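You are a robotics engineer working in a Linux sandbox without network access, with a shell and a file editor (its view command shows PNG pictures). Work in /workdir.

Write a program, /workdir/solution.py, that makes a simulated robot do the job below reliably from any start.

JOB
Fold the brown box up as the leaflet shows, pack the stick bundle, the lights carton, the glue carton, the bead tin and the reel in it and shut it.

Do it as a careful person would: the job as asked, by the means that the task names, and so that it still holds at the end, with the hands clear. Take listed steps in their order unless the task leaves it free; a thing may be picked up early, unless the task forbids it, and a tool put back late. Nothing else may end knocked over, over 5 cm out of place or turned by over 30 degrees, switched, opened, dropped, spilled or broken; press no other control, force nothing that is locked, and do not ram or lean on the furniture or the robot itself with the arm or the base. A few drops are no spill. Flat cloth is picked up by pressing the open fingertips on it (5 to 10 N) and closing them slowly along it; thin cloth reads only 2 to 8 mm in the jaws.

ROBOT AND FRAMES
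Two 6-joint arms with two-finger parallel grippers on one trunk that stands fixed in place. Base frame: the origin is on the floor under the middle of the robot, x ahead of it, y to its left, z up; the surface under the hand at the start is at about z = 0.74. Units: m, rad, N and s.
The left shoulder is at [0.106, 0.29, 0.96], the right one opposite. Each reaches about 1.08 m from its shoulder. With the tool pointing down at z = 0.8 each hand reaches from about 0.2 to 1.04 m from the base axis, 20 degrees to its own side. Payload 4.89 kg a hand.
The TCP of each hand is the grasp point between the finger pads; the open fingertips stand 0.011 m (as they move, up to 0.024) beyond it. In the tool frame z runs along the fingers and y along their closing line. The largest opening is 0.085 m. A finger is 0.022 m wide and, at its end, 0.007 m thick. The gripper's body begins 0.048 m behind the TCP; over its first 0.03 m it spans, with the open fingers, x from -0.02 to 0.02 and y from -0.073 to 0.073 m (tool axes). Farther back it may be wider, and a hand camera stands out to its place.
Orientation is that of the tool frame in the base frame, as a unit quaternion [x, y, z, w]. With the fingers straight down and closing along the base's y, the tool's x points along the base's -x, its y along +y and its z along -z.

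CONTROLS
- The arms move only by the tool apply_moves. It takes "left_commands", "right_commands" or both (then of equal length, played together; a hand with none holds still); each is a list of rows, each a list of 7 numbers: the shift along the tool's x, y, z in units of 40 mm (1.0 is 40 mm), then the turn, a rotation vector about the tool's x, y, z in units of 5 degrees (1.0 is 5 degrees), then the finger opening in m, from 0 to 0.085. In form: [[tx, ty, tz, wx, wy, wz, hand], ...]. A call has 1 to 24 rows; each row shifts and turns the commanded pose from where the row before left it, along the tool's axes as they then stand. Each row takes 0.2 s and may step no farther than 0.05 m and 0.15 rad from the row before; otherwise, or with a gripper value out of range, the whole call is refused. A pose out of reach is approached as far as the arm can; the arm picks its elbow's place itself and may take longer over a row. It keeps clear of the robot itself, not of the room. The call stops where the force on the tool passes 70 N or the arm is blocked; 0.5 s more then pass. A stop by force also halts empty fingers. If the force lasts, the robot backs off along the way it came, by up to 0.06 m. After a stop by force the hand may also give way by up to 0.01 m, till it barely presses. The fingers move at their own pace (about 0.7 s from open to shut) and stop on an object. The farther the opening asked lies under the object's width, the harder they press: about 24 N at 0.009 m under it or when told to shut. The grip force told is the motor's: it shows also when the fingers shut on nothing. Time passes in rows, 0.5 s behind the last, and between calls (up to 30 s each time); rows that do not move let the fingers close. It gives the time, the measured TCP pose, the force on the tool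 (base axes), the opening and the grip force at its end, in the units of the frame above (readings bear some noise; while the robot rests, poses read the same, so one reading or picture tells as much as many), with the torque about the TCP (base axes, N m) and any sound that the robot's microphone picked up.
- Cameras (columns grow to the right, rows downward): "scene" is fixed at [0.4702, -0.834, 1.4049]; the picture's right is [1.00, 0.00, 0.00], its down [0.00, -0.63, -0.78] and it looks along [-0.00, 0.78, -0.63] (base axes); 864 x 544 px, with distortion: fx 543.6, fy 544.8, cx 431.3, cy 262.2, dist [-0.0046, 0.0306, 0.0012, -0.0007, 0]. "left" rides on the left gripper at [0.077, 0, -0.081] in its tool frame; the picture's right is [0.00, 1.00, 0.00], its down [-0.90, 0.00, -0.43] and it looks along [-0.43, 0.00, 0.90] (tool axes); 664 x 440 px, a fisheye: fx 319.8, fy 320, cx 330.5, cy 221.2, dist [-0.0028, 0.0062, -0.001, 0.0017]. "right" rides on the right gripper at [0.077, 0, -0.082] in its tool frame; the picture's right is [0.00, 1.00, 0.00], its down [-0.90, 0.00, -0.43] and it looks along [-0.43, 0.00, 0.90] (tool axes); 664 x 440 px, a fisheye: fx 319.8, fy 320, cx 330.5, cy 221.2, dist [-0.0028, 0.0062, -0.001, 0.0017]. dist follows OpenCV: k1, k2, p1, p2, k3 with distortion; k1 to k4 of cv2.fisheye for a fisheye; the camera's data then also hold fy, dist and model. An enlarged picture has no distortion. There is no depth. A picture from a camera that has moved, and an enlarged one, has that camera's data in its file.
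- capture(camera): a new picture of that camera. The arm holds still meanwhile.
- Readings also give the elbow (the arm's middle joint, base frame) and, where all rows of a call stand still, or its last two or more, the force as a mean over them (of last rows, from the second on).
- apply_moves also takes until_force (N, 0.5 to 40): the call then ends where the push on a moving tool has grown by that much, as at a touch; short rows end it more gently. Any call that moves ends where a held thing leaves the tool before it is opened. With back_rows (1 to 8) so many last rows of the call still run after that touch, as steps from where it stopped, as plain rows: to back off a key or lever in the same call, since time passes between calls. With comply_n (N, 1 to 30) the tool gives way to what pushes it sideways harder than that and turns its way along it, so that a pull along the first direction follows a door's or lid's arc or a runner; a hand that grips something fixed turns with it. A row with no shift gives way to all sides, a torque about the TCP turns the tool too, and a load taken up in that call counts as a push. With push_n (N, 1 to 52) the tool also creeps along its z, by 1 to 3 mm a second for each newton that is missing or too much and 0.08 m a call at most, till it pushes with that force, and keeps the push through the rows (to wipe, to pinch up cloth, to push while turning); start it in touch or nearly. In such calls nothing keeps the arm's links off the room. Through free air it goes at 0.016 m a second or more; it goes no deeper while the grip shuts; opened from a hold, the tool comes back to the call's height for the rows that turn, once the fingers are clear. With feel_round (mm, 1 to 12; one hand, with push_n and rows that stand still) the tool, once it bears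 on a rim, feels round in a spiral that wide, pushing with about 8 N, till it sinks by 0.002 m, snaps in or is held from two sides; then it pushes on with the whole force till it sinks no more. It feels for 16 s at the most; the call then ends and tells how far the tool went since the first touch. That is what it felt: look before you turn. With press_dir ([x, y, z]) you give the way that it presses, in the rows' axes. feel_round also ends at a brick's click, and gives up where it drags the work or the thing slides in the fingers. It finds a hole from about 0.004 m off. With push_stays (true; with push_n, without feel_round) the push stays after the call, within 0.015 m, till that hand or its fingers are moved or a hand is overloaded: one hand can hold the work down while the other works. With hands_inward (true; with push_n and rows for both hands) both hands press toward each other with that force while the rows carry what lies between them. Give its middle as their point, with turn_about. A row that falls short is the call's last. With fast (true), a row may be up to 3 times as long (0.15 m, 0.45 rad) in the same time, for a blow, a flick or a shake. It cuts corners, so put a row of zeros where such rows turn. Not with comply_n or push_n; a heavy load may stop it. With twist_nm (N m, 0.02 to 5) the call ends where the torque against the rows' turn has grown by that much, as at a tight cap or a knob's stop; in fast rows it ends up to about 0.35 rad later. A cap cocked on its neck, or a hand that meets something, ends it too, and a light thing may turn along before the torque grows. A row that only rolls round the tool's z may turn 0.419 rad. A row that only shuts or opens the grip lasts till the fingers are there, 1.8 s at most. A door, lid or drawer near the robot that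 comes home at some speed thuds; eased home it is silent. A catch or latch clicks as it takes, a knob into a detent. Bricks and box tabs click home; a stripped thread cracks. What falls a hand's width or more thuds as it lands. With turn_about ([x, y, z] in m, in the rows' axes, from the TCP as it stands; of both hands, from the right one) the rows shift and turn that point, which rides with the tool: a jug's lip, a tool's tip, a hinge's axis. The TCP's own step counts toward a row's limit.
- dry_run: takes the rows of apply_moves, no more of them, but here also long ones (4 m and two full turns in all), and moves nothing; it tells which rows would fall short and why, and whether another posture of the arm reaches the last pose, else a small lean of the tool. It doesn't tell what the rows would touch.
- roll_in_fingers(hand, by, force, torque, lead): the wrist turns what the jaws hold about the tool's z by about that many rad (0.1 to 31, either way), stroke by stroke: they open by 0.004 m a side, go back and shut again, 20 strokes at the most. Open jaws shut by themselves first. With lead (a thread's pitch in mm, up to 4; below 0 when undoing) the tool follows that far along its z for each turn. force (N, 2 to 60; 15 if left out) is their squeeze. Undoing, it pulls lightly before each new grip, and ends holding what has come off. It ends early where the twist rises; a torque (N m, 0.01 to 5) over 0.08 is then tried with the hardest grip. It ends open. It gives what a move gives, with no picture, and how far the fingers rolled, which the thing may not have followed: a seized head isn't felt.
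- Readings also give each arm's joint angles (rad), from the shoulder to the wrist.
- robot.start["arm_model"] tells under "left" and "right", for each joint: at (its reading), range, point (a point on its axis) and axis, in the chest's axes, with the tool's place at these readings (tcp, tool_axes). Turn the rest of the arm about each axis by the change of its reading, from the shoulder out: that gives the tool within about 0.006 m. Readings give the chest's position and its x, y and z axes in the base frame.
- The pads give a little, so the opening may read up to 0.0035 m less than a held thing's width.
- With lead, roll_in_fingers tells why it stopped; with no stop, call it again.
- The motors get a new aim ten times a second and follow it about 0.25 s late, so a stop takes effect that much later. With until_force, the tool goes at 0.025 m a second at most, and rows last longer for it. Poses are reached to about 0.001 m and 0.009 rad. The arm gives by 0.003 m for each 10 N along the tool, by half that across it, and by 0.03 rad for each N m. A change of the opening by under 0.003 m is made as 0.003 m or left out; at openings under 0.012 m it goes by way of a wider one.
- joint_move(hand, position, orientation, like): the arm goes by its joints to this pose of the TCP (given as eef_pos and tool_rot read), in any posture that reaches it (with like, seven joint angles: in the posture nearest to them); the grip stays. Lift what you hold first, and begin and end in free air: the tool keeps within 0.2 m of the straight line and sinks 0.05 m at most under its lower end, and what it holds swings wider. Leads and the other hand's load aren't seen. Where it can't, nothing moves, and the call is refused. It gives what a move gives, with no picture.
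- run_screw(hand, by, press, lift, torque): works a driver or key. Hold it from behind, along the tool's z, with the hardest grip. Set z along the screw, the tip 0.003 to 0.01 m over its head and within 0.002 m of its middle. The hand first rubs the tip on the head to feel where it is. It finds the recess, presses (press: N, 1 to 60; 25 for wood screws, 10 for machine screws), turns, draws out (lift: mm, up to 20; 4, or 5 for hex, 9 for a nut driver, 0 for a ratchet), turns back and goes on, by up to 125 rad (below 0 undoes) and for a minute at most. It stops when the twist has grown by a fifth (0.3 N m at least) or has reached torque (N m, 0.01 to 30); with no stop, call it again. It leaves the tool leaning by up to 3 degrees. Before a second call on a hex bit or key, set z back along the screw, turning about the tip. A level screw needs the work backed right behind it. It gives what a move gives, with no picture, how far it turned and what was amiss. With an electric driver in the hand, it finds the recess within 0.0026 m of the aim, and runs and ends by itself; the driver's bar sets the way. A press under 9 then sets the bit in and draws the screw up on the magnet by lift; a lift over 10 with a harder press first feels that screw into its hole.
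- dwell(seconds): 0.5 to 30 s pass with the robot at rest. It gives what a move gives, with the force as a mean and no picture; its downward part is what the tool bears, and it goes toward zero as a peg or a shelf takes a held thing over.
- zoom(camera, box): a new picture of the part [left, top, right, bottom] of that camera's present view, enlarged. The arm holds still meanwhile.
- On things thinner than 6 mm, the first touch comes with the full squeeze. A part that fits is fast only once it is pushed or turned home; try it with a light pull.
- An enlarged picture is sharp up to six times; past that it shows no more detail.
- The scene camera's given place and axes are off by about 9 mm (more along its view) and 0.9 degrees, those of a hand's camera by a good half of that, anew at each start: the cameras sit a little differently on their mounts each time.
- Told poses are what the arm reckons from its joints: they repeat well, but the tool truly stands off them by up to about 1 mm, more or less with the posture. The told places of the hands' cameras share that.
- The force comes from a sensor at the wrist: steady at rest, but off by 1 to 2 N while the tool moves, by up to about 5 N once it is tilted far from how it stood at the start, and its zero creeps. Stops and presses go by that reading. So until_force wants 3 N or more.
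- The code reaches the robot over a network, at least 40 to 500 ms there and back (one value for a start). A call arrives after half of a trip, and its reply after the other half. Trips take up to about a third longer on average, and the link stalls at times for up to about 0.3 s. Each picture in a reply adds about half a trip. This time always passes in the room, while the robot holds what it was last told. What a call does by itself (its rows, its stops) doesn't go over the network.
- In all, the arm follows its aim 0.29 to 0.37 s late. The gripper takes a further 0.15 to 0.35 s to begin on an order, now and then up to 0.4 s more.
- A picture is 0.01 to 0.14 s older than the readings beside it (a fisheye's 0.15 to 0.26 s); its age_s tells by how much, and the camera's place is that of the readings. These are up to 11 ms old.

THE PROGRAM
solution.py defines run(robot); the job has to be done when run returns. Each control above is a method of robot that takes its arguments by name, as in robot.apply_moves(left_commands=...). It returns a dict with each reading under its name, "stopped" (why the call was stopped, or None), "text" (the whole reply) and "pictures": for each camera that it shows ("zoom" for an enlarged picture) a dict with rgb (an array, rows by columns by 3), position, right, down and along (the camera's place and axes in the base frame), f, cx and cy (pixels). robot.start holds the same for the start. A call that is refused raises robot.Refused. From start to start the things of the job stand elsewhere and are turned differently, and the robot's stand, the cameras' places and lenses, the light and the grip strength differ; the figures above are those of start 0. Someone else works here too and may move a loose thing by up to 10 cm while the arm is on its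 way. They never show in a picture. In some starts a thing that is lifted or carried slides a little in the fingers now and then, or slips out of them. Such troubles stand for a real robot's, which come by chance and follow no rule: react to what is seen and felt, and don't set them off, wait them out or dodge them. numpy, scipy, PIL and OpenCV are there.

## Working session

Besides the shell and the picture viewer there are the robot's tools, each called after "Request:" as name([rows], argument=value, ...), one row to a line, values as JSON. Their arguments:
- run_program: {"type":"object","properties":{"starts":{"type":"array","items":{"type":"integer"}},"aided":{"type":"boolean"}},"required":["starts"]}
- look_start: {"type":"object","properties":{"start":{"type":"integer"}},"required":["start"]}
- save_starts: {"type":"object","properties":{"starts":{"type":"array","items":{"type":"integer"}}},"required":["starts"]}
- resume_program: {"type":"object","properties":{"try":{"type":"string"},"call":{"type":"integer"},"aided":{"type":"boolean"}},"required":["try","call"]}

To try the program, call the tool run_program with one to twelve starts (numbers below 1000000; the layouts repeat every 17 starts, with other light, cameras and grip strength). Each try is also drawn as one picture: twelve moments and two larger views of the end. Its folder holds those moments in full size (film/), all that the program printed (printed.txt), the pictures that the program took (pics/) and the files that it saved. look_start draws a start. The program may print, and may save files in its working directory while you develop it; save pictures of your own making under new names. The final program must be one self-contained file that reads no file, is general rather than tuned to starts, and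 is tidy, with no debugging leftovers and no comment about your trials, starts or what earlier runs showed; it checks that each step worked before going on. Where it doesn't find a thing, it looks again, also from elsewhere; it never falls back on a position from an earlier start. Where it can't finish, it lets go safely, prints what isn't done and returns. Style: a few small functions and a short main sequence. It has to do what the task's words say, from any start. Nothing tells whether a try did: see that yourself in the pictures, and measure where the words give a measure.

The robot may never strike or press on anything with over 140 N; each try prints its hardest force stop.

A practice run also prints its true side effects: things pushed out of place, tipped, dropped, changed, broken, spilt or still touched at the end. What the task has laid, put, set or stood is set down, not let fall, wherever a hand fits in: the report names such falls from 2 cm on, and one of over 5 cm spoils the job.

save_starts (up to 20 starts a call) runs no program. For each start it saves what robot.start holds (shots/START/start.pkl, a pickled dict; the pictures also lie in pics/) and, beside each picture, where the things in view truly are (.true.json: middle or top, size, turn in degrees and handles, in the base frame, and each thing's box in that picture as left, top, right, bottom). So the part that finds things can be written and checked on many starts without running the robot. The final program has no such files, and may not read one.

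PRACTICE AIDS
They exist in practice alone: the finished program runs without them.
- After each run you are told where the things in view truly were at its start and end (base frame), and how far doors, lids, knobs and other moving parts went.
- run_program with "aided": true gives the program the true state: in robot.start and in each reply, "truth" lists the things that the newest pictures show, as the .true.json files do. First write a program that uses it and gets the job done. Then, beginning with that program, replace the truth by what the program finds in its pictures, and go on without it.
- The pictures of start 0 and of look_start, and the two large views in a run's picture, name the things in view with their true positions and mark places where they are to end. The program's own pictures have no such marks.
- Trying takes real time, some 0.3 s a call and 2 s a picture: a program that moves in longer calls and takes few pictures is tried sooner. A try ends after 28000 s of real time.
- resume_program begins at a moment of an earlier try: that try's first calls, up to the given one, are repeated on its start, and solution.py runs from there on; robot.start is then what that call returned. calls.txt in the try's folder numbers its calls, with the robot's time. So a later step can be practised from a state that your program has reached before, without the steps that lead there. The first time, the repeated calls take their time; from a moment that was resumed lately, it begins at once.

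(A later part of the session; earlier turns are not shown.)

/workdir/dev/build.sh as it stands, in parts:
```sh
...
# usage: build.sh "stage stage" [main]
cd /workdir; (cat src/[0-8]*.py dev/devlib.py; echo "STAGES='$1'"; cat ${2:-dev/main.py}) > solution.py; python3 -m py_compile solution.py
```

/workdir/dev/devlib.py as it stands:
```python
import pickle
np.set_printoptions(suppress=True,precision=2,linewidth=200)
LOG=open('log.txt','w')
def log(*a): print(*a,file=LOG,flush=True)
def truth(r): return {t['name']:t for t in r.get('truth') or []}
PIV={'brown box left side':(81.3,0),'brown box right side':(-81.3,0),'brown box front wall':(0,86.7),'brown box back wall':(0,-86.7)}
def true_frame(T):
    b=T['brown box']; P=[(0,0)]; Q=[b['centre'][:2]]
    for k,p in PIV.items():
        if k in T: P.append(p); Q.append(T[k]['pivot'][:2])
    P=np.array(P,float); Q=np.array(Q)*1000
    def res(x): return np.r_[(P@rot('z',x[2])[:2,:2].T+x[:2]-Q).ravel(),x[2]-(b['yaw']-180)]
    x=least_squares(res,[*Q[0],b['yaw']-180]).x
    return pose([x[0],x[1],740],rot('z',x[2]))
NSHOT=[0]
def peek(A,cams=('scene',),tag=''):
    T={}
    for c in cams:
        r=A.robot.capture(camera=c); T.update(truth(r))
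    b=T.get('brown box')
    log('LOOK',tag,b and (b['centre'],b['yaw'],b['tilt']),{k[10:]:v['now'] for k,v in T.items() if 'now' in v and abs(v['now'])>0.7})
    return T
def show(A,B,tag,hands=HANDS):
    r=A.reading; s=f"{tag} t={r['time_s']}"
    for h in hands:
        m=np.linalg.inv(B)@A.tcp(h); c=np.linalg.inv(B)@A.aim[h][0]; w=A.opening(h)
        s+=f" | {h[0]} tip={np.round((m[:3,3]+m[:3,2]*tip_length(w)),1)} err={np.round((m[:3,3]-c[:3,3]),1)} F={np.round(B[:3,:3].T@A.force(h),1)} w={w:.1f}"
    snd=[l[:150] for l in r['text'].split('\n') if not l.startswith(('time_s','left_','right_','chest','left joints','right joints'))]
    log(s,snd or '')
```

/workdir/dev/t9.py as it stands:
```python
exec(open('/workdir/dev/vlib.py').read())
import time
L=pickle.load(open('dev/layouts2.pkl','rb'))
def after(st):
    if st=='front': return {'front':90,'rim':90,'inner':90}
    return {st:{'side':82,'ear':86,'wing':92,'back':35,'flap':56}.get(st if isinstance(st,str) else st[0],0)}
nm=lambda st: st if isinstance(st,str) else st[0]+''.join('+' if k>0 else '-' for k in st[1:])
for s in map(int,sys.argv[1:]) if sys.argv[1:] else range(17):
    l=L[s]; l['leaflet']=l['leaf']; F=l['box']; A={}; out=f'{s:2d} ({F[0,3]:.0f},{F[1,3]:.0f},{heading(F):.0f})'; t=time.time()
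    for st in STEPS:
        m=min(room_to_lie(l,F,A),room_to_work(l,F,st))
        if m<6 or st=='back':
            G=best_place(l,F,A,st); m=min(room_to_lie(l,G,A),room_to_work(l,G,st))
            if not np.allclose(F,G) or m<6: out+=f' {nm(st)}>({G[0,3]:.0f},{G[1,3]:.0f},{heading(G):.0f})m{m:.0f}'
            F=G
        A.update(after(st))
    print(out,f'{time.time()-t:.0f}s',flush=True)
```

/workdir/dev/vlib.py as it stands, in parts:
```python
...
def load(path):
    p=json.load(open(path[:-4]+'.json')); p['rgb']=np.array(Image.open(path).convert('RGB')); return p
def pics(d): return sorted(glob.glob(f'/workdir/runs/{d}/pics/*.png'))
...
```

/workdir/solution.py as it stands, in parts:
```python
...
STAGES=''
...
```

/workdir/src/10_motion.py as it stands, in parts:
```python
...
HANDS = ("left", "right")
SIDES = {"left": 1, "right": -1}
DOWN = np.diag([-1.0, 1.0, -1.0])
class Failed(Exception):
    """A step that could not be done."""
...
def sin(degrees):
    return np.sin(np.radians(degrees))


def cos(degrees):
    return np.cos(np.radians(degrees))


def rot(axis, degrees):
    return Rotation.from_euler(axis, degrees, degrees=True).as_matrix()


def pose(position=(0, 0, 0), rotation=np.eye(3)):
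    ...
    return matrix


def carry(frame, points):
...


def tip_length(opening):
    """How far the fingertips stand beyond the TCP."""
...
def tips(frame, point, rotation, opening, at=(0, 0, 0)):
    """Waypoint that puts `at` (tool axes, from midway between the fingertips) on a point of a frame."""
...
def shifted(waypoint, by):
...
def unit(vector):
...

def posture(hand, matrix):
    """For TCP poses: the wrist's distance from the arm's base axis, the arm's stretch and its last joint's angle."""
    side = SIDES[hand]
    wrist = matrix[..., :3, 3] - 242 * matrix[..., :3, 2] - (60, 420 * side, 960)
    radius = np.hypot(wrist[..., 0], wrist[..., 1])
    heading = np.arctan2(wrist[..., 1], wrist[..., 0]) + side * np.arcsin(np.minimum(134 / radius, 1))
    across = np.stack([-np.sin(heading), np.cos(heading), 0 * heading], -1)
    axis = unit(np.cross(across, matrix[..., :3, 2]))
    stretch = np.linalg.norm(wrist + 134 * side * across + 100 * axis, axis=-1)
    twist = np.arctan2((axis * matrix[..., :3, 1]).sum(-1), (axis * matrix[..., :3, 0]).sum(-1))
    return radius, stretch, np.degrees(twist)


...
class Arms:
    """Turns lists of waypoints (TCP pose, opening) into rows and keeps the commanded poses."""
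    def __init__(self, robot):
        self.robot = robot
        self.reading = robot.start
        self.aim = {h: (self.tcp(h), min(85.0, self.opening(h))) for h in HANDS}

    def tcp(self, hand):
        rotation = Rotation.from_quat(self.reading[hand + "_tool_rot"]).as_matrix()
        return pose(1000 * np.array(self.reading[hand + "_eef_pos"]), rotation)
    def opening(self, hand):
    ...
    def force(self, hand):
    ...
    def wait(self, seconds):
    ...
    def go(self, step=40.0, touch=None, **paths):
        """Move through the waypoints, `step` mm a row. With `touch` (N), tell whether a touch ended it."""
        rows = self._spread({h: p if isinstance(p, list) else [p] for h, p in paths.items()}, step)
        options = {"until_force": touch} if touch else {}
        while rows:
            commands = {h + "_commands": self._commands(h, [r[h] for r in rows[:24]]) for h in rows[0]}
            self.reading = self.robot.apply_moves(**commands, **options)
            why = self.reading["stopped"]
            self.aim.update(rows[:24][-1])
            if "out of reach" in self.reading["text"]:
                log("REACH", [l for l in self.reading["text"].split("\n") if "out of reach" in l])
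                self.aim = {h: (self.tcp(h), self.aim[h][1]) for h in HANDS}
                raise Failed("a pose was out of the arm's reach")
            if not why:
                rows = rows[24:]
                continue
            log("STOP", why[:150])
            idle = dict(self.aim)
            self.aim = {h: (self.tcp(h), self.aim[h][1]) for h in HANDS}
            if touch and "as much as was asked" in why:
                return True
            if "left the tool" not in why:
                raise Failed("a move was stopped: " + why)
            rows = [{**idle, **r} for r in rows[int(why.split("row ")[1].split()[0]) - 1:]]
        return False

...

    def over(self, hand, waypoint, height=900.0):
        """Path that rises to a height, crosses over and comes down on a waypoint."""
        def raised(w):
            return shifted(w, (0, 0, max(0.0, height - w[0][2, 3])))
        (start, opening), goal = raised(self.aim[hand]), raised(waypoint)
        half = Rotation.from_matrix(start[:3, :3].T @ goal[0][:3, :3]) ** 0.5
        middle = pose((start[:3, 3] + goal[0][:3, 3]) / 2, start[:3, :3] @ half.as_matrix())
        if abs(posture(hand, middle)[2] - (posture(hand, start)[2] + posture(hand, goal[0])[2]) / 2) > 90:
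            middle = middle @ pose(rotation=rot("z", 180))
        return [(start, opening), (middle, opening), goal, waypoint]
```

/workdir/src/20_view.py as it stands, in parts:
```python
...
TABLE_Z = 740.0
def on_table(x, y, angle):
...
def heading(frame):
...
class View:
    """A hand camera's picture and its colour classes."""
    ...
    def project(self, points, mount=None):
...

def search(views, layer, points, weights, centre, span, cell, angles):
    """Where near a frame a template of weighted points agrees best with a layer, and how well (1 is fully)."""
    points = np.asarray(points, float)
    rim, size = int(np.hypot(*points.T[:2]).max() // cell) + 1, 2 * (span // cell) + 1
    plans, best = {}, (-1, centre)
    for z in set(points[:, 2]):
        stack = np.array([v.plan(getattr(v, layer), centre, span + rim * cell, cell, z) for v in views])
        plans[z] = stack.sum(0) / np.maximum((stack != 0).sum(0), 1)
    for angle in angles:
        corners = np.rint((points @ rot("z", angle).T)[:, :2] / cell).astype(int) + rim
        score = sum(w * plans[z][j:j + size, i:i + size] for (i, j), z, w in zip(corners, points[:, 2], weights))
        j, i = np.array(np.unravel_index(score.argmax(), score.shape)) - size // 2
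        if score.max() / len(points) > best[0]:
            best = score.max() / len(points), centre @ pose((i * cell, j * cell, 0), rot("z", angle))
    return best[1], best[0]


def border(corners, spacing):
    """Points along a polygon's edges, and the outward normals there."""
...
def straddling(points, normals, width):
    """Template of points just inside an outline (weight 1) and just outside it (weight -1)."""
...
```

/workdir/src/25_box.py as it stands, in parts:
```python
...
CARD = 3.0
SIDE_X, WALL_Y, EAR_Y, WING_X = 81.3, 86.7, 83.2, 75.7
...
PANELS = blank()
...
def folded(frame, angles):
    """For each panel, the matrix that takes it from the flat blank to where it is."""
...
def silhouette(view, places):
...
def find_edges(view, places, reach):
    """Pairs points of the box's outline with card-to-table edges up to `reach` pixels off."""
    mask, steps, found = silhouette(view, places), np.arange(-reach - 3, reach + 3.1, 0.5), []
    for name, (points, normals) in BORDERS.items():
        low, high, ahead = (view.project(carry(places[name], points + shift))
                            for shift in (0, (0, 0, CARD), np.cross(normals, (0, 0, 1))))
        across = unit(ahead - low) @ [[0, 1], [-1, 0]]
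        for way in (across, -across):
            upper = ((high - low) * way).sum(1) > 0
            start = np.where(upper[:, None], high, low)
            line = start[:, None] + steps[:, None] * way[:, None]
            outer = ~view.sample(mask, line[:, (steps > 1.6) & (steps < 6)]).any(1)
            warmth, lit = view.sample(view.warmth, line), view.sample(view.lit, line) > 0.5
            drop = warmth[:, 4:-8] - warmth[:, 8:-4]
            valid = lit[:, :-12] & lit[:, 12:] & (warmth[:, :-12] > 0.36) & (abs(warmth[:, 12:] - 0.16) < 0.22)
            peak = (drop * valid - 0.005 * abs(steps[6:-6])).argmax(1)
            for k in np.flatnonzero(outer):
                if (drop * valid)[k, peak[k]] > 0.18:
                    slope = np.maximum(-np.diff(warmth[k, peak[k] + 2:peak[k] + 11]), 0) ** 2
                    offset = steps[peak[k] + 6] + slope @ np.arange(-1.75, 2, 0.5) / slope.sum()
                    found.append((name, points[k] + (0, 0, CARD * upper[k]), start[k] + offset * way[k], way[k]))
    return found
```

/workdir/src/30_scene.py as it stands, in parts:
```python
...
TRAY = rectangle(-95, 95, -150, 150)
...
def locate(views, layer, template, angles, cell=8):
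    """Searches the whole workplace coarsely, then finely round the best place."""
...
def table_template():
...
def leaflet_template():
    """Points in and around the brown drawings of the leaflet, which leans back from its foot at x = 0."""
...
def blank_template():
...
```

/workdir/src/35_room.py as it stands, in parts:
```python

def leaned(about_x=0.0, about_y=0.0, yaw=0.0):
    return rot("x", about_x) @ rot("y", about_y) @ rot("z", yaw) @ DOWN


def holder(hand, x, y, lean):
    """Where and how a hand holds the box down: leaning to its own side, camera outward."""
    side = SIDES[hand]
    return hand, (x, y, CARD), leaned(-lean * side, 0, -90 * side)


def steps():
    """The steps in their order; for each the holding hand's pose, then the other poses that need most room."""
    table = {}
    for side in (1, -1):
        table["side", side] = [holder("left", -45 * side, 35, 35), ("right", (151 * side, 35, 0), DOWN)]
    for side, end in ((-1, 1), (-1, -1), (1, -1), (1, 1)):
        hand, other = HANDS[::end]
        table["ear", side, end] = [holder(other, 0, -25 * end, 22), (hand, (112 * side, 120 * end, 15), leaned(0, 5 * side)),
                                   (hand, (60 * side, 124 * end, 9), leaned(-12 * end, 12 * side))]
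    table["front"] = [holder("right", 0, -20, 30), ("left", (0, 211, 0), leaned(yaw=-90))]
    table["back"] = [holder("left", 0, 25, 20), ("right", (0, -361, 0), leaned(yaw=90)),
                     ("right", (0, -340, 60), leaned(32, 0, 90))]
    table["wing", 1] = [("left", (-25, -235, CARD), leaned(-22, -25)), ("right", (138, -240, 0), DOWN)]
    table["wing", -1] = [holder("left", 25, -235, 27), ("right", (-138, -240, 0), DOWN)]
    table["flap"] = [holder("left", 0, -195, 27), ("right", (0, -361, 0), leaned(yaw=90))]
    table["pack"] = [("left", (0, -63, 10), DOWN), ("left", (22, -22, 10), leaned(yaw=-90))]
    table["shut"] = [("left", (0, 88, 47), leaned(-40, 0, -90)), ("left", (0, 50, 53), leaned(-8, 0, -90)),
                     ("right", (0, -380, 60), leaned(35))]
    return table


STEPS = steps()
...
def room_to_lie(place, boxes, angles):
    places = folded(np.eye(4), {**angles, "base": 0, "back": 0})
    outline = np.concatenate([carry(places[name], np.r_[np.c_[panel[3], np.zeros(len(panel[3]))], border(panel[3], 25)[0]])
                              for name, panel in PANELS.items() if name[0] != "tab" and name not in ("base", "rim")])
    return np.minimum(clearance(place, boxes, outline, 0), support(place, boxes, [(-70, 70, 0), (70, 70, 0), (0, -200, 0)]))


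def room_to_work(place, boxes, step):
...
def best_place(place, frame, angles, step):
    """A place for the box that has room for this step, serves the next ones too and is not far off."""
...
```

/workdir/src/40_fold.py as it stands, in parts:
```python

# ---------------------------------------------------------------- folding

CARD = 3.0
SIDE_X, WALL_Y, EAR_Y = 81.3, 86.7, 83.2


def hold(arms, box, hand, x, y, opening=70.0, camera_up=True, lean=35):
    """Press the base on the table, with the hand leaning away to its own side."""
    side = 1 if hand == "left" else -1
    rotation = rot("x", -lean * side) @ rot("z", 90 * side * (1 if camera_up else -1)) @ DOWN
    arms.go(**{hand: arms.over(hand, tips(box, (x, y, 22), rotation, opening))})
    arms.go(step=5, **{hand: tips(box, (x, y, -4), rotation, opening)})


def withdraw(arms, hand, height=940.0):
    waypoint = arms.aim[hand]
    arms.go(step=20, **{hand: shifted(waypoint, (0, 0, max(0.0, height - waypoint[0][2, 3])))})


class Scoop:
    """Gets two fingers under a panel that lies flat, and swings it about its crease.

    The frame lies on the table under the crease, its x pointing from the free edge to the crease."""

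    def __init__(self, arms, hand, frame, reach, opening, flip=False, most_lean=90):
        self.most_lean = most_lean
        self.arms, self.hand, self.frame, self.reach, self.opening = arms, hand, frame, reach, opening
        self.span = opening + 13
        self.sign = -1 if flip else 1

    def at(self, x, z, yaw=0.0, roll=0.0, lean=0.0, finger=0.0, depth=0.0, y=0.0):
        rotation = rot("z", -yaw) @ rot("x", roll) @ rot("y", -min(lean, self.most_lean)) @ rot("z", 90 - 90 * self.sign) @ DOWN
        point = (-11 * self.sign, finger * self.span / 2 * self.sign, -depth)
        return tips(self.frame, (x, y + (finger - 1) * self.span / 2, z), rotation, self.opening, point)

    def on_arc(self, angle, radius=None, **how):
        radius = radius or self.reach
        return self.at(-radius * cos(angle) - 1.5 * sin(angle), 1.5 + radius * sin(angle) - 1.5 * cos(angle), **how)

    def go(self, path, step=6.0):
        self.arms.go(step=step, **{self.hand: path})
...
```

```bash
cd /workdir && python3 - <<'E'
s=open('src/10_motion.py').read()
s=s.replace('''def posture(hand, matrix):''','''def leaned(about_x=0.0, about_y=0.0, yaw=0.0):
    return rot("x", about_x) @ rot("y", about_y) @ rot("z", yaw) @ DOWN


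def within_reach(hand, frame, point, yaw=0.0, opening=0.0):
    """Waypoint with the fingers down, leaning only as far as the arm needs to reach it with ease."""
    away = frame[:3, :3].T @ ((carry(frame, point) - (60, 420 * SIDES[hand], 0)) * (1, 1, 0))
    distance = np.linalg.norm(away)
    lean = np.clip((distance - np.clip(distance, 330, 760)) / 266, -0.36, 0.36)
    turn = Rotation.from_rotvec(np.cross(unit(away), (0, 0, 1)) * lean).as_matrix()
    return tips(frame, point, turn @ leaned(yaw=yaw), opening)


def posture(hand, matrix):''')
s=s.replace('''        self.aim = {h: (self.tcp(h), min(85.0, self.opening(h))) for h in HANDS}
''','''        self.aim = {h: (self.tcp(h), min(85.0, self.opening(h))) for h in HANDS}
        self.mounts = {h: np.zeros(6) for h in HANDS}
        self.travel_height = 890.0
''')
i=s.index('    def over(self')
s=s[:i]+'''    def over(self, hand, waypoint):
        """Path that rises to the travel height, crosses over and comes down on a waypoint."""
        def raised(w):
            return shifted(w, (0, 0, max(0.0, self.travel_height - w[0][2, 3])))
        (start, opening), goal = raised(self.aim[hand]), raised(waypoint)
        half = Rotation.from_matrix(start[:3, :3].T @ goal[0][:3, :3]) ** 0.5
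        middle = pose((start[:3, 3] + goal[0][:3, 3]) / 2, start[:3, :3] @ half.as_matrix())
        if abs(posture(hand, middle)[2] - (posture(hand, start)[2] + posture(hand, goal[0])[2]) / 2) > 90:
            middle = middle @ pose(rotation=rot("z", 180))
        return [(start, opening), (middle, opening), goal, waypoint, waypoint, waypoint]

    def travel(self, **waypoints):
        """Crosses over through free air, then takes the pose that is measured for the commanded one."""
        self.go(**{h: self.over(h, w) for h, w in waypoints.items()})
        self.aim.update({h: (self.tcp(h), self.aim[h][1]) for h in waypoints})

    def rise(self, hand):
        height = max(0.0, self.travel_height - self.aim[hand][0][2, 3])
        self.go(step=20, **{hand: shifted(self.aim[hand], (0, 0, height))})
'''
s=s.replace('''                log("REACH", [l for l in self.reading["text"].split("\\n") if "out of reach" in l])\n''','''                log("REACH", [l for l in self.reading["text"].split("\\n") if "out of reach" in l])  # dev\n''')
s=s.replace('''            log("STOP", why[:150])\n''','''            log("STOP", why[:150])  # dev\n''')
open('src/10_motion.py','w').write(s)

s=open('src/20_view.py').read()
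s=s.replace('''def search(views,''','''def snap(arms, hand):
    arms.wait(0.5)
    reply = arms.robot.capture(camera=hand)
    note_truth(reply, hand)  # dev
    return View(reply["pictures"][hand], arms.mounts[hand])


def search(views,''')
open('src/20_view.py','w').write(s)

s=open('src/25_box.py').read()
s+='''

def fit(views, frame, angles, calibrate=False):
    """Adjusts the box's place, its folded creases and, if asked, the camera's mount to the edges that are seen.

    Returns the frame, the angles and the number of outline points that then lie on an edge."""
    loose = [name for name in angles if angles[name] > 5 and name not in ("rim", "inner")]
    spread = np.r_[50, 50, 20, [4] * len(loose), [4, 4, 4, 0.5, 0.5, 0.5] * calibrate]

    def state(x):
        return frame @ pose((*x[:2], 0), rot("z", x[2])), {**angles, **{n: angles[n] + d for n, d in zip(loose, x[3:])}}

    def misfit(x):
        places, mount = folded(*state(x)), x[-6:] if calibrate else None
        return np.concatenate([((view.project(carry(places[name], points), mount) - pixels) * ways).sum(1)
                               for view, name, points, pixels, ways in edges] + [x / spread])
    x = np.zeros(len(spread))
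    for reach in (12, 6, 3):
        edges = [(view, *found) for view in views for found in find_edges(view, folded(*state(x)), reach)]
        result = least_squares(misfit, x, loss="cauchy", f_scale=reach / 4, x_scale=np.minimum(spread, 3), max_nfev=12)
        x = result.x
        if calibrate:
            views[0].mount[:] = x[-6:]
    return (*state(x), int((abs(result.fun[:-len(x)]) < 1.3).sum()))


def align(view, frame, angles):
    """The box's place to a few millimetres, also if it has been moved some way."""
    shape = (view.plan(silhouette(view, folded(frame, angles)), frame, 520, 4) > 0.5).astype(np.uint8)
    bands = [np.argwhere(band)[::7, ::-1] * 4 - 520
             for band in (shape - cv2.erode(shape, np.ones((7, 7))), cv2.dilate(shape, np.ones((7, 7))) - shape)]
    points = np.pad(np.concatenate(bands), ((0, 0), (0, 1)))
    return search([view], "tan", points, np.repeat([1, -1], [len(b) for b in bands]), frame, 140, 4, range(-30, 31, 2))[0]


def crease_angle(view, frame, angles, name):
    """The angle of a crease at which the box covers most card and least table; the expected one where all are alike."""
    def cover(angle):
        return view.tan[silhouette(view, folded(frame, {**angles, name: angle})) > 0].sum() - abs(angle - angles[name])
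    return max(range(0, 41 if name == "base" else 111, 5), key=cover)


class Box:
    """Where the box is and how its panels stand, as the hand cameras last saw it."""

    def __init__(self, arms, frame):
        self.arms, self.frame, self.angles = arms, frame, dict.fromkeys(PANELS, 0.0)

    def view(self, hand, point, yaw=0.0):
        self.arms.travel(**{hand: within_reach(hand, self.frame, point, yaw)})
        return snap(self.arms, hand)

    def look(self, hand, y=0.0, expected=None):
        """Measures the box anew, and the creases named with their expected angles; tells how far it had moved."""
        low = self.arms.travel_height - TABLE_Z + 40
        for point in ((-10, y, low), (-50, y, low + 70), (30, y, low + 110)):
            view, angles = self.view(hand, point), {**self.angles, **(expected or {})}
            frame, _, agreeing = fit([view], align(view, self.frame, angles), angles)
            for name in expected or {}:
                angles[name] = crease_angle(view, frame, angles, name)
            frame, angles, agreeing = fit([view], frame, angles)
            note_look(self, frame, angles, agreeing)  # dev
            if agreeing >= 45:
                moved = np.linalg.norm(frame[:3, 3] - self.frame[:3, 3]) + 2 * abs(heading(frame) - heading(self.frame))
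                self.frame, self.angles = frame, angles
                return moved
        raise Failed("the box could not be made out")

    def calibrate(self, hand):
        """Finds how a camera sits on its mount, from pictures of the blank with the hand turned different ways."""
        away = np.linalg.inv(self.frame) @ (60, 420 * SIDES[hand], 0, 1)
        facing = np.degrees(np.arctan2(-away[1], -away[0])) + 12 * SIDES[hand]
        views = [self.view(hand, (0, y, z), facing + yaw) for y, z, yaw in ((-40, 300, 0), (0, 240, 100), (0, 240, -100))]
        views.append(self.view(hand, (-10, 0, 190)))
        frame, _, agreeing = fit(views, align(views[-1], self.frame, self.angles), self.angles, calibrate=True)
        note_look(self, frame, self.angles, agreeing); log("mount", self.arms.mounts[hand])  # dev
        self.frame = frame
        return agreeing >= 450
'''
s=s.replace('''            peak = (drop * valid - 0.005 * abs(steps[6:-6])).argmax(1)
            for k in np.flatnonzero(outer):
                if (drop * valid)[k, peak[k]] > 0.18:
                    slope = np.maximum(-np.diff(warmth[k, peak[k] + 2:peak[k] + 11]), 0) ** 2
                    offset = steps[peak[k] + 6] + slope @ np.arange(-1.75, 2, 0.5) / slope.sum()
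                    found.append((name, points[k] + (0, 0, CARD * upper[k]), start[k] + offset * way[k], way[k]))
''','''            peak = (drop * valid - 0.005 * abs(steps[6:-6])).argmax(1)[:, None]
            slope = np.maximum(-np.diff(np.take_along_axis(warmth, peak + np.arange(2, 11), 1)), 1e-6) ** 2
            offset = steps[peak + 6] + slope @ np.arange(-1.75, 2, 0.5)[:, None] / slope.sum(1, keepdims=True)
            good = outer & (np.take_along_axis(drop * valid, peak, 1)[:, 0] > 0.18)
            if good.any():
                found.append((name, (points + np.outer(upper, (0, 0, CARD)))[good], (start + offset * way)[good], way[good]))
''')
open('src/25_box.py','w').write(s)

s=open('src/30_scene.py').read()
s+='''

def survey(arms):
    """Finds the table, the leaflet, the tray and the flat box; looks from elsewhere if one of them stays unclear."""
    wanted = {"table": ("tan", table_template(), range(-88, 90, 2)),
              "leaflet": ("tan", leaflet_template(), range(-80, 81, 4)),
              "tray": ("green", straddling(*border(TRAY, 25), 12), range(-90, 90, 5)),
              "box": ("tan", blank_template(), range(-80, 81, 3))}
    views = []
    for x, y in ((430, 280), (360, 200), (520, 360)):
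        for tilt in (10, -30):
            arms.travel(**{h: (pose((x, y * SIDES[h], 1200), leaned(0, tilt)), 0.0) for h in HANDS})
            views += [snap(arms, h) for h in HANDS]
        found = {name: locate(views, *how) for name, how in wanted.items()}
        log({k: (F[:2, 3].round(), round(heading(F), 1), round(float(q), 2)) for k, (F, q) in found.items()})  # dev
        unclear = [name for name, (_, score) in found.items() if score < 0.35]
        if not unclear:
            return {name: frame for name, (frame, _) in found.items()}
    raise Failed("could not find the " + " or the ".join(unclear))
'''
open('src/30_scene.py','w').write(s)

s=open('src/35_room.py').read()
i=s.index('def holder(')
s='\n\n'+s[i:]
s=s.replace('(151 * side, 35, 0)','(150.8 * side, 35, 0)').replace('(0, 211, 0)','(0, 212, 0)')
s=s.replace('''[("left", (-25, -235, CARD), leaned(-22, -25)), ("right", (138, -240, 0), DOWN)]''','''[("left", (-25, -230, CARD), leaned(-22, -25)), ("right", (137.4, -235, 0), DOWN)]''')
s=s.replace('''[holder("left", 25, -235, 27), ("right", (-138, -240, 0), DOWN)]''','''[holder("left", 35, -195, 27), ("right", (-137.4, -225, 0), DOWN)]''')
s=s.replace('''    places = folded(np.eye(4), {**angles, "base": 0, "back": 0})''','''    places = folded(np.eye(4), {**angles, "base": 0, "back": 0})''')
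s+='''

def park(box, *hands):
    for hand in hands:
        box.arms.rise(hand)
    box.arms.travel(**{h: within_reach(h, box.frame, (-20, 290 * SIDES[h], 250)) for h in hands})


def press_down(arms, depth, **waypoints):
    """Lands fingertips on the card; a touch on the way down means that the box is not where it was seen."""
    arms.travel(**{h: shifted(w, (0, 0, 65)) for h, w in waypoints.items()})
    if arms.go(touch=8, **{h: shifted(w, (0, 0, 7)) for h, w in waypoints.items()}):
        raise Failed("the box was not where it had been seen")
    arms.go(step=5, **{h: shifted(w, (0, 0, -depth)) for h, w in waypoints.items()})


def slide(box, goal):
    """Drags the box under lightly pressing fingertips; the second hand, on the lid, turns it."""
    spots = {"left": (0, 15, CARD), "right": (0, -235, CARD)} if box.angles["back"] < 10 else {"left": (0, 0, CARD)}
    press_down(box.arms, 3.2, **{h: within_reach(h, box.frame, spot) for h, spot in spots.items()})
    start, turn = box.frame, heading(goal) - heading(box.frame)
    frames = [on_table(*(start[:2, 3] + part * (goal - start)[:2, 3]), heading(start) + part * turn)
              for part in np.linspace(0.2, 1.06, 5)]
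    box.arms.go(step=10, **{h: [shifted(within_reach(h, frame, spot), (0, 0, -3.2)) for frame in frames]
                            for h, spot in spots.items()})
    box.frame = goal
    box.arms.go(step=10, **{h: shifted(box.arms.aim[h], (0, 0, 20)) for h in spots})
    park(box, *spots)
    box.look("right")


def make_room(box, place, step):
    """Slides the box to where the step has room, if it lacks that where the box lies."""
    def room(frame):
        return min(room_to_lie(place, frame, box.angles), room_to_work(place, frame, step))
    if room(box.frame) >= 6 and step != "back":
        return
    goal = best_place(place, box.frame, box.angles, step)
    log("room", step, round(room(box.frame)), "->", goal[:2, 3].round(), round(heading(goal)), round(room(goal)))  # dev
    for _ in range(5):
        off = np.linalg.norm(goal[:2, 3] - box.frame[:2, 3])
        if off < 3 or off < 25 and room(box.frame) >= min(6, room(goal) - 3) and abs(heading(goal) - heading(box.frame)) < 4:
            return
        park(box, "right")
        slide(box, goal)
        if box.angles["back"] >= 10:
            goal = best_place(place, box.frame, box.angles, step)
'''
open('src/35_room.py','w').write(s)

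open('src/40_fold.py','w').write('''

# ---------------------------------------------------------------- folding

class Scoop:
    """Lifts the free edge of a panel with two fingertips and swings the panel about its crease.

    Its frame lies on the table under the crease, with x pointing from the free edge to the crease."""

    OPENING, SPAN = 30.0, 43.0

    def __init__(self, box, step, most_lean):
        self.arms, self.most_lean, self.angle = box.arms, most_lean, box.angles[step]
        self.hand, point, rotation = STEPS[step][1]
        crease, across = (np.array([*part, 0]) for part in PANELS[step][1:3])
        distance = (point - crease) @ across
        local = pose(point - distance * across, rot("z", np.degrees(np.arctan2(-across[1], -across[0]))))
        self.frame, self.reach, self.upright = box.frame @ local, distance - 18, local[:3, :3].T @ rotation

    def at(self, x, z, yaw=0.0, roll=0.0, lean=0.0, finger=0.0, depth=0.0):
        rotation = rot("z", -yaw) @ rot("x", roll) @ rot("y", -min(lean, self.most_lean)) @ self.upright
        corner = self.upright.T @ (11, finger * self.SPAN / 2, depth)
        return tips(self.frame, (x, finger * self.SPAN / 2, z), rotation, self.OPENING, corner)

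    def on_arc(self, angle, short=0.0, lean=0.0, depth=0.0, **how):
        radius = self.reach - short
        return self.at(-radius * cos(angle) - 1.5 * sin(angle), 1.5 + radius * sin(angle) - 1.5 * cos(angle),
                       lean=lean, depth=depth, **how)

    def go(self, path, step=6.0):
        self.arms.go(step=step, **{self.hand: path})

    def swing(self, arc, step=6.0):
        self.go([self.on_arc(*at) for at in arc], step)

    def push(self):
        return -(self.frame[:3, 0] @ self.arms.force(self.hand))

    def lift_edge(self):
        """One finger presses on the edge and drags it up while the other stays low, swings in and takes over."""
        first = {"yaw": 4.0, "finger": 1}
        self.arms.travel(**{self.hand: self.at(-self.reach - 7, 10, **first)})
        if self.angle > 20:
            return
        self.go(self.at(-self.reach - 6, -0.8, **first), 4)
        show(self.arms, self.frame, "down", [self.hand])  # dev
        idle, x = self.push(), -self.reach + 3.5
        for _ in range(4):
            self.go(self.at(x, -0.8, **first), 4)
            show(self.arms, self.frame, "edge", [self.hand])  # dev
            missing = 13 - (self.push() - idle)
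            if missing < 2:
                break
            x += min(missing / 3, 2.5)
        else:
            raise Failed("a fingertip missed the edge of the card")
        roll = np.degrees(np.arcsin(7.5 / self.SPAN))
        self.go([self.at(x, -0.8 + 7.5 * k / 2, roll=roll * k / 2, **first) for k in (1, 2)]
                + [self.at(x - 3, 8, yaw=-6, roll=roll, lean=6, finger=1)])
        self.frame = self.frame @ pose((x + self.reach - 5, 0, 0))
        self.go([self.on_arc(np.degrees(height / self.reach), short, lean, 6, roll=r, finger=-1, yaw=-10)
                 for height, short, r, lean in ((10, 4.5, roll, 13), (16, 4, roll, 22), (24, 3, 0, 27))])
        show(self.arms, self.frame, "lifted", [self.hand])  # dev


def overfold(box, step, top):
    """Folds a short panel well past its place and holds it there, since it springs back by two fifths."""
    scoop = Scoop(box, step, 0)
    scoop.lift_edge()
    scoop.swing([(48, 2, 0, 7), (60, 0, 0, 9), (72, 0, 0, 10)] + [(a, 11.5) for a in (*range(88, top, 16), top)])
    show(box.arms, scoop.frame, "top", [scoop.hand])  # dev
    box.arms.wait(12)
    scoop.swing([(a, 11.5) for a in range(top - 20, int(0.6 * top) - 35, -15)], 10)


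def fold_ear(box, step):
    """Pushes an ear round with a fingertip, low down so that its side wall is not pushed over."""
    (_, side, end), arms, hand = step, box.arms, STEPS[step][1][0]

    def at(angle, lift=0.0):
        along = np.array([-side * sin(angle), end * cos(angle), 0])
        normal = np.array([side * cos(angle), end * sin(angle), 0])
        lean = np.interp(angle, [-18, 20, 75, 110, 150], [5, 12, 24, 24, 18])
        half = 11 * abs(normal[0]) + 9 * abs(normal[1])
        rotation = Rotation.from_rotvec(np.cross([0, 0, 1], normal) * lean, degrees=True).as_matrix() @ DOWN
        point = np.array([side * (SIDE_X + 1), end * EAR_Y, 5 + half * sin(lean) + lift])
        return tips(box.frame, point + 44 * along + (CARD / 2 + half * cos(lean)) * normal, rotation, 0)
    arms.travel(**{hand: at(-24, 12)})
    arms.go(step=8, **{hand: [at(a) for a in range(-18, 151, 12)]})
    show(arms, box.frame, "ear", [hand])  # dev
    arms.wait(12)
    arms.go(step=12, **{hand: [at(a) for a in range(135, 59, -15)] + [at(60, 80)]})


def raise_front(box, step):
    scoop = Scoop(box, step, 90)
    scoop.lift_edge()
    scoop.swing([(22, 3, 27, 7), (35, 2, 25, 8), (50, 1, 22, 10), (70, 0, 18, 12)] + [(a, 14, 15) for a in (85, 95, 102)], 8)
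    box.arms.wait(5)
    scoop.swing([(a, 14, 15) for a in (85, 70, 55, 42)], 10)


def roll_front(box):
    """One finger leads the inner wall over the ears, the other backs the front wall; then they pinch."""
    def at(y, z, opening=44.0, lean=0.0):
        return tips(box.frame, (-35, y, z), rot("y", -15) @ leaned(-lean), opening, (0, -opening / 2, 0))

    def on_wall(angle):
        return at(WALL_Y + 90 * cos(angle) + 10, 90 * sin(angle) - 0.5, lean=10)
    arms = box.arms
    arms.travel(left=on_wall(min(38, box.angles["front"] - 12)))
    arms.go(step=10, left=[on_wall(a) for a in (50, 65, 80, 90)])
    arms.go(step=5, left=[at(y, z) for y, z in ((80, 94), (65, 88), (52, 77), (46, 61), (45, 45), (45, 35))])
    arms.go(step=2, left=[at(88 - opening, z, opening) for opening, z in ((36, 30), (28, 25), (20, 21), (14, 19))])
    arms.go(left=[(at(78.5, 19, 9.5)[0], 6.0)] * 4)
    show(arms, box.frame, "pinch", ["left"])  # dev


def lock_front(box):
    """Presses the rim of the pinched wall down, so that the tabs go into their slots."""
    def at(y, z):
        return tips(box.frame, (45, y, z), rot("y", 10) @ leaned(15, 0, 90), 0)
    arms = box.arms
    arms.go(step=20, right=shifted(arms.aim["right"], (0, 0, 70)))
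    arms.go(right=[at(20, 110), at(81, 75), at(81, 62)])
    idle = arms.force("right")[2]
    for z in range(52, 33, -2):
        arms.go(step=4, right=at(81, z))
        show(arms, box.frame, f"z{z}", ["right"], quiet=True)  # dev
        if arms.force("right")[2] - idle > 42:
            break
    show(arms, box.frame, f"z{z}")  # dev
    arms.go(step=15, right=[at(81, 80), at(-30, 160)])
    arms.go(left=[(arms.aim["left"][0], 30.0)] * 4)


def fold_front(box, step):
    if box.angles["front"] < 35:
        raise_front(box, step)
        box.look("left", 110, {"front": 55})
    if box.angles["front"] < 35:
        raise Failed("the front wall did not come up")
    roll_front(box)
    lock_front(box)
    box.angles.update(rim=90, inner=90)
    park(box, "right")


def raise_back(box, step):
    scoop = Scoop(box, step, 90)
    scoop.lift_edge()
    scoop.swing([(a, 2, lean, depth) for a, lean, depth in
                 ((10, 30, 10), (20, 32, 14), (30, 32, 16), (40, 30, 18), (50, 25, 18), (60, 20, 20), (70, 15, 20))]
                + [(a, 22, 12) for a in (80, 90, 103)], 15)
    box.arms.travel_height = 970
    box.arms.wait(12)
    scoop.swing([(a, 22, 12) for a in (90, 78, 66, 54)] + [(45, 10, 30), (36, 10, 30), (33, -25, 30)], 20)


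def lid_sweep(box, step):
    """Waypoints by which the holding hand lays the raised lid flat on the table."""
    _, (x, y, _), rotation = STEPS[step][0]
    return [tips(box.frame, rot("x", -angle) @ (x, y + WALL_Y, 9) - (0, WALL_Y, 0), rotation, 0)
            for angle in (75, 60, 45, 30, 15, 5, 0)]


def level_base(box):
    """Laying the lid flat rocks the tray up; a light push on the front wall brings it back if it stays there."""
    for _ in range(3):
        box.look("right", -40, {"back": 30, "base": 0})
        if box.angles["base"] < 6:
            return
        park(box, "right")
        path = [tips(box.frame, rot("x", angle) @ (0, 170, 56) - (0, WALL_Y, 0), leaned(-10, 0, -90), 0)
                for angle in np.linspace(box.angles["base"] + 12, 1, 6)]
        box.arms.travel(left=path[0])
        box.arms.go(step=10, left=path)
        park(box, "left")
    raise Failed("the box stays tipped up")


def fold(box, place, step, action, expected, least):
    """One crease: make room, hold the box down, look, fold, look again and let go."""
    arms, ((holding, point, rotation), (working, *_), *_) = box.arms, STEPS[step]
    on_lid = PANELS[step][0] == "lid"
    beside = (-330 if on_lid else 85 * SIDES[working])
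    make_room(box, place, step)
    park(box, working)
    if on_lid:
        sweep = lid_sweep(box, step)
        arms.travel(**{holding: sweep[0]})
        arms.go(step=12, **{holding: sweep})
        arms.go(step=5, **{holding: shifted(sweep[-1], (0, 0, -18))})
        box.angles["back"] = 0
    else:
        press_down(arms, 8, **{holding: tips(box.frame, point, rotation, 0)})
    show(arms, box.frame, "held", [holding])  # dev
    if box.look(working, beside, {"base": 30} if on_lid else None) > 20:
        raise Failed("the box was moved")
    action(box, step)
    box.look(working, beside, {step: expected})
    park(box, working)
    if on_lid:
        arms.go(step=10, **{holding: sweep[::-1]})
    park(box, holding)
    if on_lid:
        level_base(box)
    if box.angles[step] < least:
        raise Failed(f"{step} stands at only {box.angles[step]:.0f} degrees")
''')

open('dev/devlib.py','w').write('''
import pickle
np.set_printoptions(suppress=True,precision=1,linewidth=200)
LOG=open('log.txt','w')
def log(*a): print(*a,file=LOG,flush=True)
def truth(r): return {t['name']:t for t in r.get('truth') or []}
PIV={'brown box left side':(81.3,0),'brown box right side':(-81.3,0),'brown box front wall':(0,86.7),'brown box back wall':(0,-86.7)}
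NAMES={'left side':('side',1),'right side':('side',-1),'left front ear':('ear',1,1),'left back ear':('ear',1,-1),'right front ear':('ear',-1,1),'right back ear':('ear',-1,-1),
 'front wall':'front','wall top':'rim','inner wall':'inner','back wall':'back','lid':'lid','lid flap':'flap','left lid wing':('wing',1),'right lid wing':('wing',-1)}
nm=lambda st: st if isinstance(st,str) else st[0][0]+''.join('+' if k>0 else '-' for k in st[1:])
LAST={'n':0,'all':[]}
def true_frame(T):
    b=T['brown box']; P=[(0,0)]; Q=[b['centre'][:2]]; c=cos(b['tilt'])
    for k,p in PIV.items():
        if k in T: P.append(p); Q.append(T[k]['pivot'][:2])
    P=np.array(P,float); P[:,1]=(P[:,1]+86.7)*c-86.7; Q=np.array(Q)*1000; y=(b['yaw']%360)-180
    def res(x): return np.r_[(P@rot('z',x[2])[:2,:2].T+x[:2]-Q).ravel(),x[2]-y]
    return on_table(*least_squares(res,[*Q[0],y]).x)
def note_truth(r,hand):
    LAST['T']=truth(r); LAST['n']+=1; LAST['hand']=hand; LAST['all'].append(LAST['T'])
    pickle.dump(LAST['all'],open('truths.pkl','wb'))
def note_look(box,F,A,n):
    T=LAST['T']; s=f"  look#{LAST['n']}{LAST['hand'][0]} n={n} {F[0,3]:.0f},{F[1,3]:.0f},{heading(F):.1f}"
    pickle.dump((box.frame,box.angles,F,A,box.arms.mounts),open(f"look{LAST['n']}.pkl",'wb'))
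    if 'brown box' in T:
        E=np.linalg.inv(true_frame(T))@F; s+=f" err {E[0,3]:.1f},{E[1,3]:.1f},{heading(E):.1f}"
        tr={NAMES[k[10:]]:v['now'] for k,v in T.items() if 'now' in v and k[10:] in NAMES}; tr['base']=T['brown box']['tilt']
        if 'back' in tr: tr['back']-=tr['base']
        s+=' '+' '.join(f"{nm(k)}:{A[k]:.0f}/{v:.0f}" for k,v in tr.items() if abs(A[k]-v)>3 or abs(A[k]-box.angles[k])>6)
    else: s+=' '+' '.join(f"{nm(k)}:{v:.0f}" for k,v in A.items() if abs(v-box.angles[k])>6)
    log(s)
def show(A,B,tag,hands=HANDS,quiet=False):
    r=A.reading; s=f"  {tag}"
    for h in hands:
        m=np.linalg.inv(B)@A.tcp(h); w=A.opening(h)
        s+=f" | {h[0]} tip={np.round((m[:3,3]+m[:3,2]*tip_length(w)),1)} F={np.round(B[:3,:3].T@A.force(h),1)} w={w:.1f}"
    snd=[l[:100] for l in r['text'].split('\\n') if l.startswith('heard')]
    if snd or not quiet: log(s,snd or '')
''')
open('dev/main.py','w').write('''
def persist(box, task, *args):
    for _ in range(3):
        try:
            log('==',args[1] if len(args)>1 else task.__name__,box.arms.reading['time_s'])
            return task(box, *args)
        except Failed as why:
            log('FAILED',why)
            park(box, *HANDS)
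            box.look("right")
    raise Failed("gave up")
def run(robot):
    arms=Arms(robot); place=survey(arms); box=Box(arms,place['box'])
    try:
        park(box,*HANDS); box.look('right'); persist(box,make_room,place,('side',1))
        for h,o in (HANDS,HANDS[::-1]):
            park(box,o); box.calibrate(h)
        plan={'side':(lambda b,s:overfold(b,s,146),82,72),'ear':(fold_ear,86,60),'front':(fold_front,90,84),'back':(raise_back,40,22),'wing':(lambda b,s:overfold(b,s,160),93,87),'flap':(lambda b,s:overfold(b,s,100),56,45)}
        for step in list(STEPS)[:int(STAGES)]:
            persist(box,fold,place,step,*plan[step if isinstance(step,str) else step[0]])
    except Failed as why: log('END',why)
    log('t',arms.reading['time_s'])
''')
E
dev/build.sh 11 && python3 dev/t9.py 11 6 10 && cat > dev/t11.py <<'E'
exec(open('/workdir/dev/vlib.py').read())
import time
for s in (10,9,6):
  T,B=pickle.load(open(f'runs/033_start{s}/truth.pkl','rb'))
  for h in HANDS:
    m=np.zeros(6); V=[View(load(f),m) for f in pics(f'033_start{s}')[7:-2] if h in f][:4]; A=dict.fromkeys(PANELS,0.)
    t=time.time(); F=align(V[-1],B@pose((60,-70,0),rot('z',17)),A); t1=time.time()-t; E0=np.linalg.inv(B)@F
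    F,A,n=fit(V,F,A,True); E=np.linalg.inv(B)@F; print(s,h,E0[:2,3],heading(E0),'->',E[:2,3],round(heading(E),2),n,m,round(t1,2),round(time.time()-t,2))
E
python3 dev/t11.py
```

```text
11 (834,-210,28) side+>(765,-168,28)m14 side->(792,-153,28)m18 ear+->(740,-204,28)m26 back>(700,-89,28)m13 wing+>(669,-95,28)m11 wing->(747,-29,28)m3 flap>(700,-89,28)m16 shut>(652,-127,28)m18 12s
 6 (327,-293,-6) side->(487,-300,-6)m25 ear-->(498,-291,-6)m15 ear++>(456,-306,-6)m19 wing->(508,-191,-6)m13 11s
10 (461,-133,-0) wing->(481,-133,-0)m15 2s
10 left [-9.29 -7.53] 1.0000000000000022 -> [-0.19 -0.75] -0.11 919 [ 4.68  6.19  4.44 -0.18  0.29  0.52] 0.1 0.74
10 right [3.67 4.8 ] -0.9999999999999994 -> [ 0.07 -0.2 ] -0.23 949 [-7.66 -2.91 -1.67 -0.3   0.33  0.15] 0.09 0.7
9 left [8.66 2.14] -1.0000000000000016 -> [ 0.57 -0.37] -0.11 820 [-1.76 -3.74 -4.22  0.35  0.   -0.05] 0.09 0.67
9 right [-2.81 -1.37] 1.0000000000000013 -> [ 0.49 -1.11] -0.17 771 [-1.9   5.52  0.49  0.27  0.47  0.57] 0.09 0.64
6 left [-1.33  7.45] -1.0 -> [0.89 0.74] 0.1 700 [  0.01   5.01 -10.36   0.17   0.73  -0.  ] 0.1 0.74
6 right [-0.16  3.63] -1.0 -> [0.83 0.51] -0.09 726 [-4.05  0.55 -0.66 -0.41  0.56 -0.03] 0.09 0.65
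```

Request:
run_program(starts=[10], aided=true)

```text
start 10: the program ran to its end; ended at 698 s after 308 calls; force stops 0; side effects: none; picture: runs/034_start10/film.png
truly, at the start (base frame, m): brown box middle [0.464, -0.13, 0.741], turned 179.0 degrees; stick bundle middle [0.568, 0.344, 0.754], turned -45.0 degrees; brown box inside top [0.464, -0.132, 0.743], turned 179.0 degrees; lights carton middle [0.517, 0.293, 0.754], turned -45.0 degrees; glue carton middle [0.471, 0.246, 0.753], turned -45.0 degrees; bead tin middle [0.394, 0.228, 0.753], turned -45.0 degrees; reel middle [0.454, 0.169, 0.754], turned -45.0 degrees; brown box left side middle [0.571, -0.131, 0.741], turned to -0.0 degrees (shut 90.0, open 0.0); brown box left back ear middle [0.57, -0.243, 0.741], turned to 0.0 degrees (shut 90.0, open 0.0); brown box left front ear middle [0.572, -0.019, 0.741], turned to -0.0 degrees (shut 90.0, open 0.0); brown box back wall middle [0.463, -0.242, 0.741], turned to -0.0 degrees (shut 90.0, open 0.0); brown box leaflet middle [0.779, -0.181, 0.873], turned -104.0 degrees; brown box front wall middle [0.465, -0.018, 0.741], turned to -0.0 degrees (shut 90.0, open 0.0); brown box wall top middle [0.465, 0.011, 0.741], turned to -0.0 degrees (shut 90.0, open 0.0); brown box right side middle [0.356, -0.129, 0.741], turned to -0.0 degrees (shut 90.0, open 0.0); brown box inner wall middle [0.465, 0.04, 0.741], turned to -0.0 degrees (shut 90.0, open 0.0)
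truly, at the end (base frame, m): brown box middle [0.478, -0.135, 0.742], turned 177.0 degrees; stick bundle middle [0.568, 0.344, 0.754], turned -45.0 degrees; brown box inside top [0.478, -0.137, 0.743], turned 177.0 degrees; lights carton middle [0.517, 0.293, 0.754], turned -45.0 degrees; glue carton middle [0.471, 0.246, 0.753], turned -45.0 degrees; bead tin middle [0.394, 0.228, 0.753], turned -45.0 degrees; reel middle [0.454, 0.169, 0.754], turned -45.0 degrees; brown box inner wall middle [0.483, -0.04, 0.8], turned to 55.0 degrees (shut 90.0, open 0.0); brown box right side middle [0.392, -0.13, 0.767], turned to 79.7 degrees (shut 90.0, open 0.0); brown box right back ear middle [0.415, -0.217, 0.772], turned to 86.4 degrees (shut 90.0, open 0.0); brown box right front ear middle [0.425, -0.048, 0.772], turned to 87.3 degrees (shut 90.0, open 0.0); brown box wall top middle [0.484, -0.017, 0.785], turned to 45.8 degrees (shut 90.0, open 0.0); brown box left side middle [0.562, -0.14, 0.767], turned to 83.9 degrees (shut 90.0, open 0.0); brown box left back ear middle [0.529, -0.224, 0.77], turned to 84.9 degrees (shut 90.0, open 0.0); brown box left front ear middle [0.538, -0.054, 0.77], turned to 87.3 degrees (shut 90.0, open 0.0); brown box front wall middle [0.484, -0.033, 0.761], turned to 51.0 degrees (shut 90.0, open 0.0)
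truly, parts that move: brown box left side turns from 90 (shut) to 0 (open) degrees: -0 at the start, -0 to 140.3 on the way, 83.9 at the end; brown box left back ear turns from 90 (shut) to 0 (open) degrees: 0 at the start, -11.8 to 143.9 on the way, 84.9 at the end; brown box left front ear turns from 90 (shut) to 0 (open) degrees: -0 at the start, -11.9 to 147.2 on the way, 87.3 at the end; brown box back wall turns from 90 (shut) to 0 (open) degrees: -0 at the start, -0.1 to 0.3 on the way, 0.2 at the end; brown box front wall turns from 90 (shut) to 0 (open) degrees: -0 at the start, -0 to 92.8 on the way, 51 at the end; brown box wall top turns from 90 (shut) to 0 (open) degrees: -0 at the start, -0 to 85.4 on the way, 45.8 at the end; brown box right side turns from 90 (shut) to 0 (open) degrees: -0 at the start, -0 to 141.4 on the way, 79.7 at the end; brown box inner wall turns from 90 (shut) to 0 (open) degrees: -0 at the start, -0 to 90.5 on the way, 55 at the end
```

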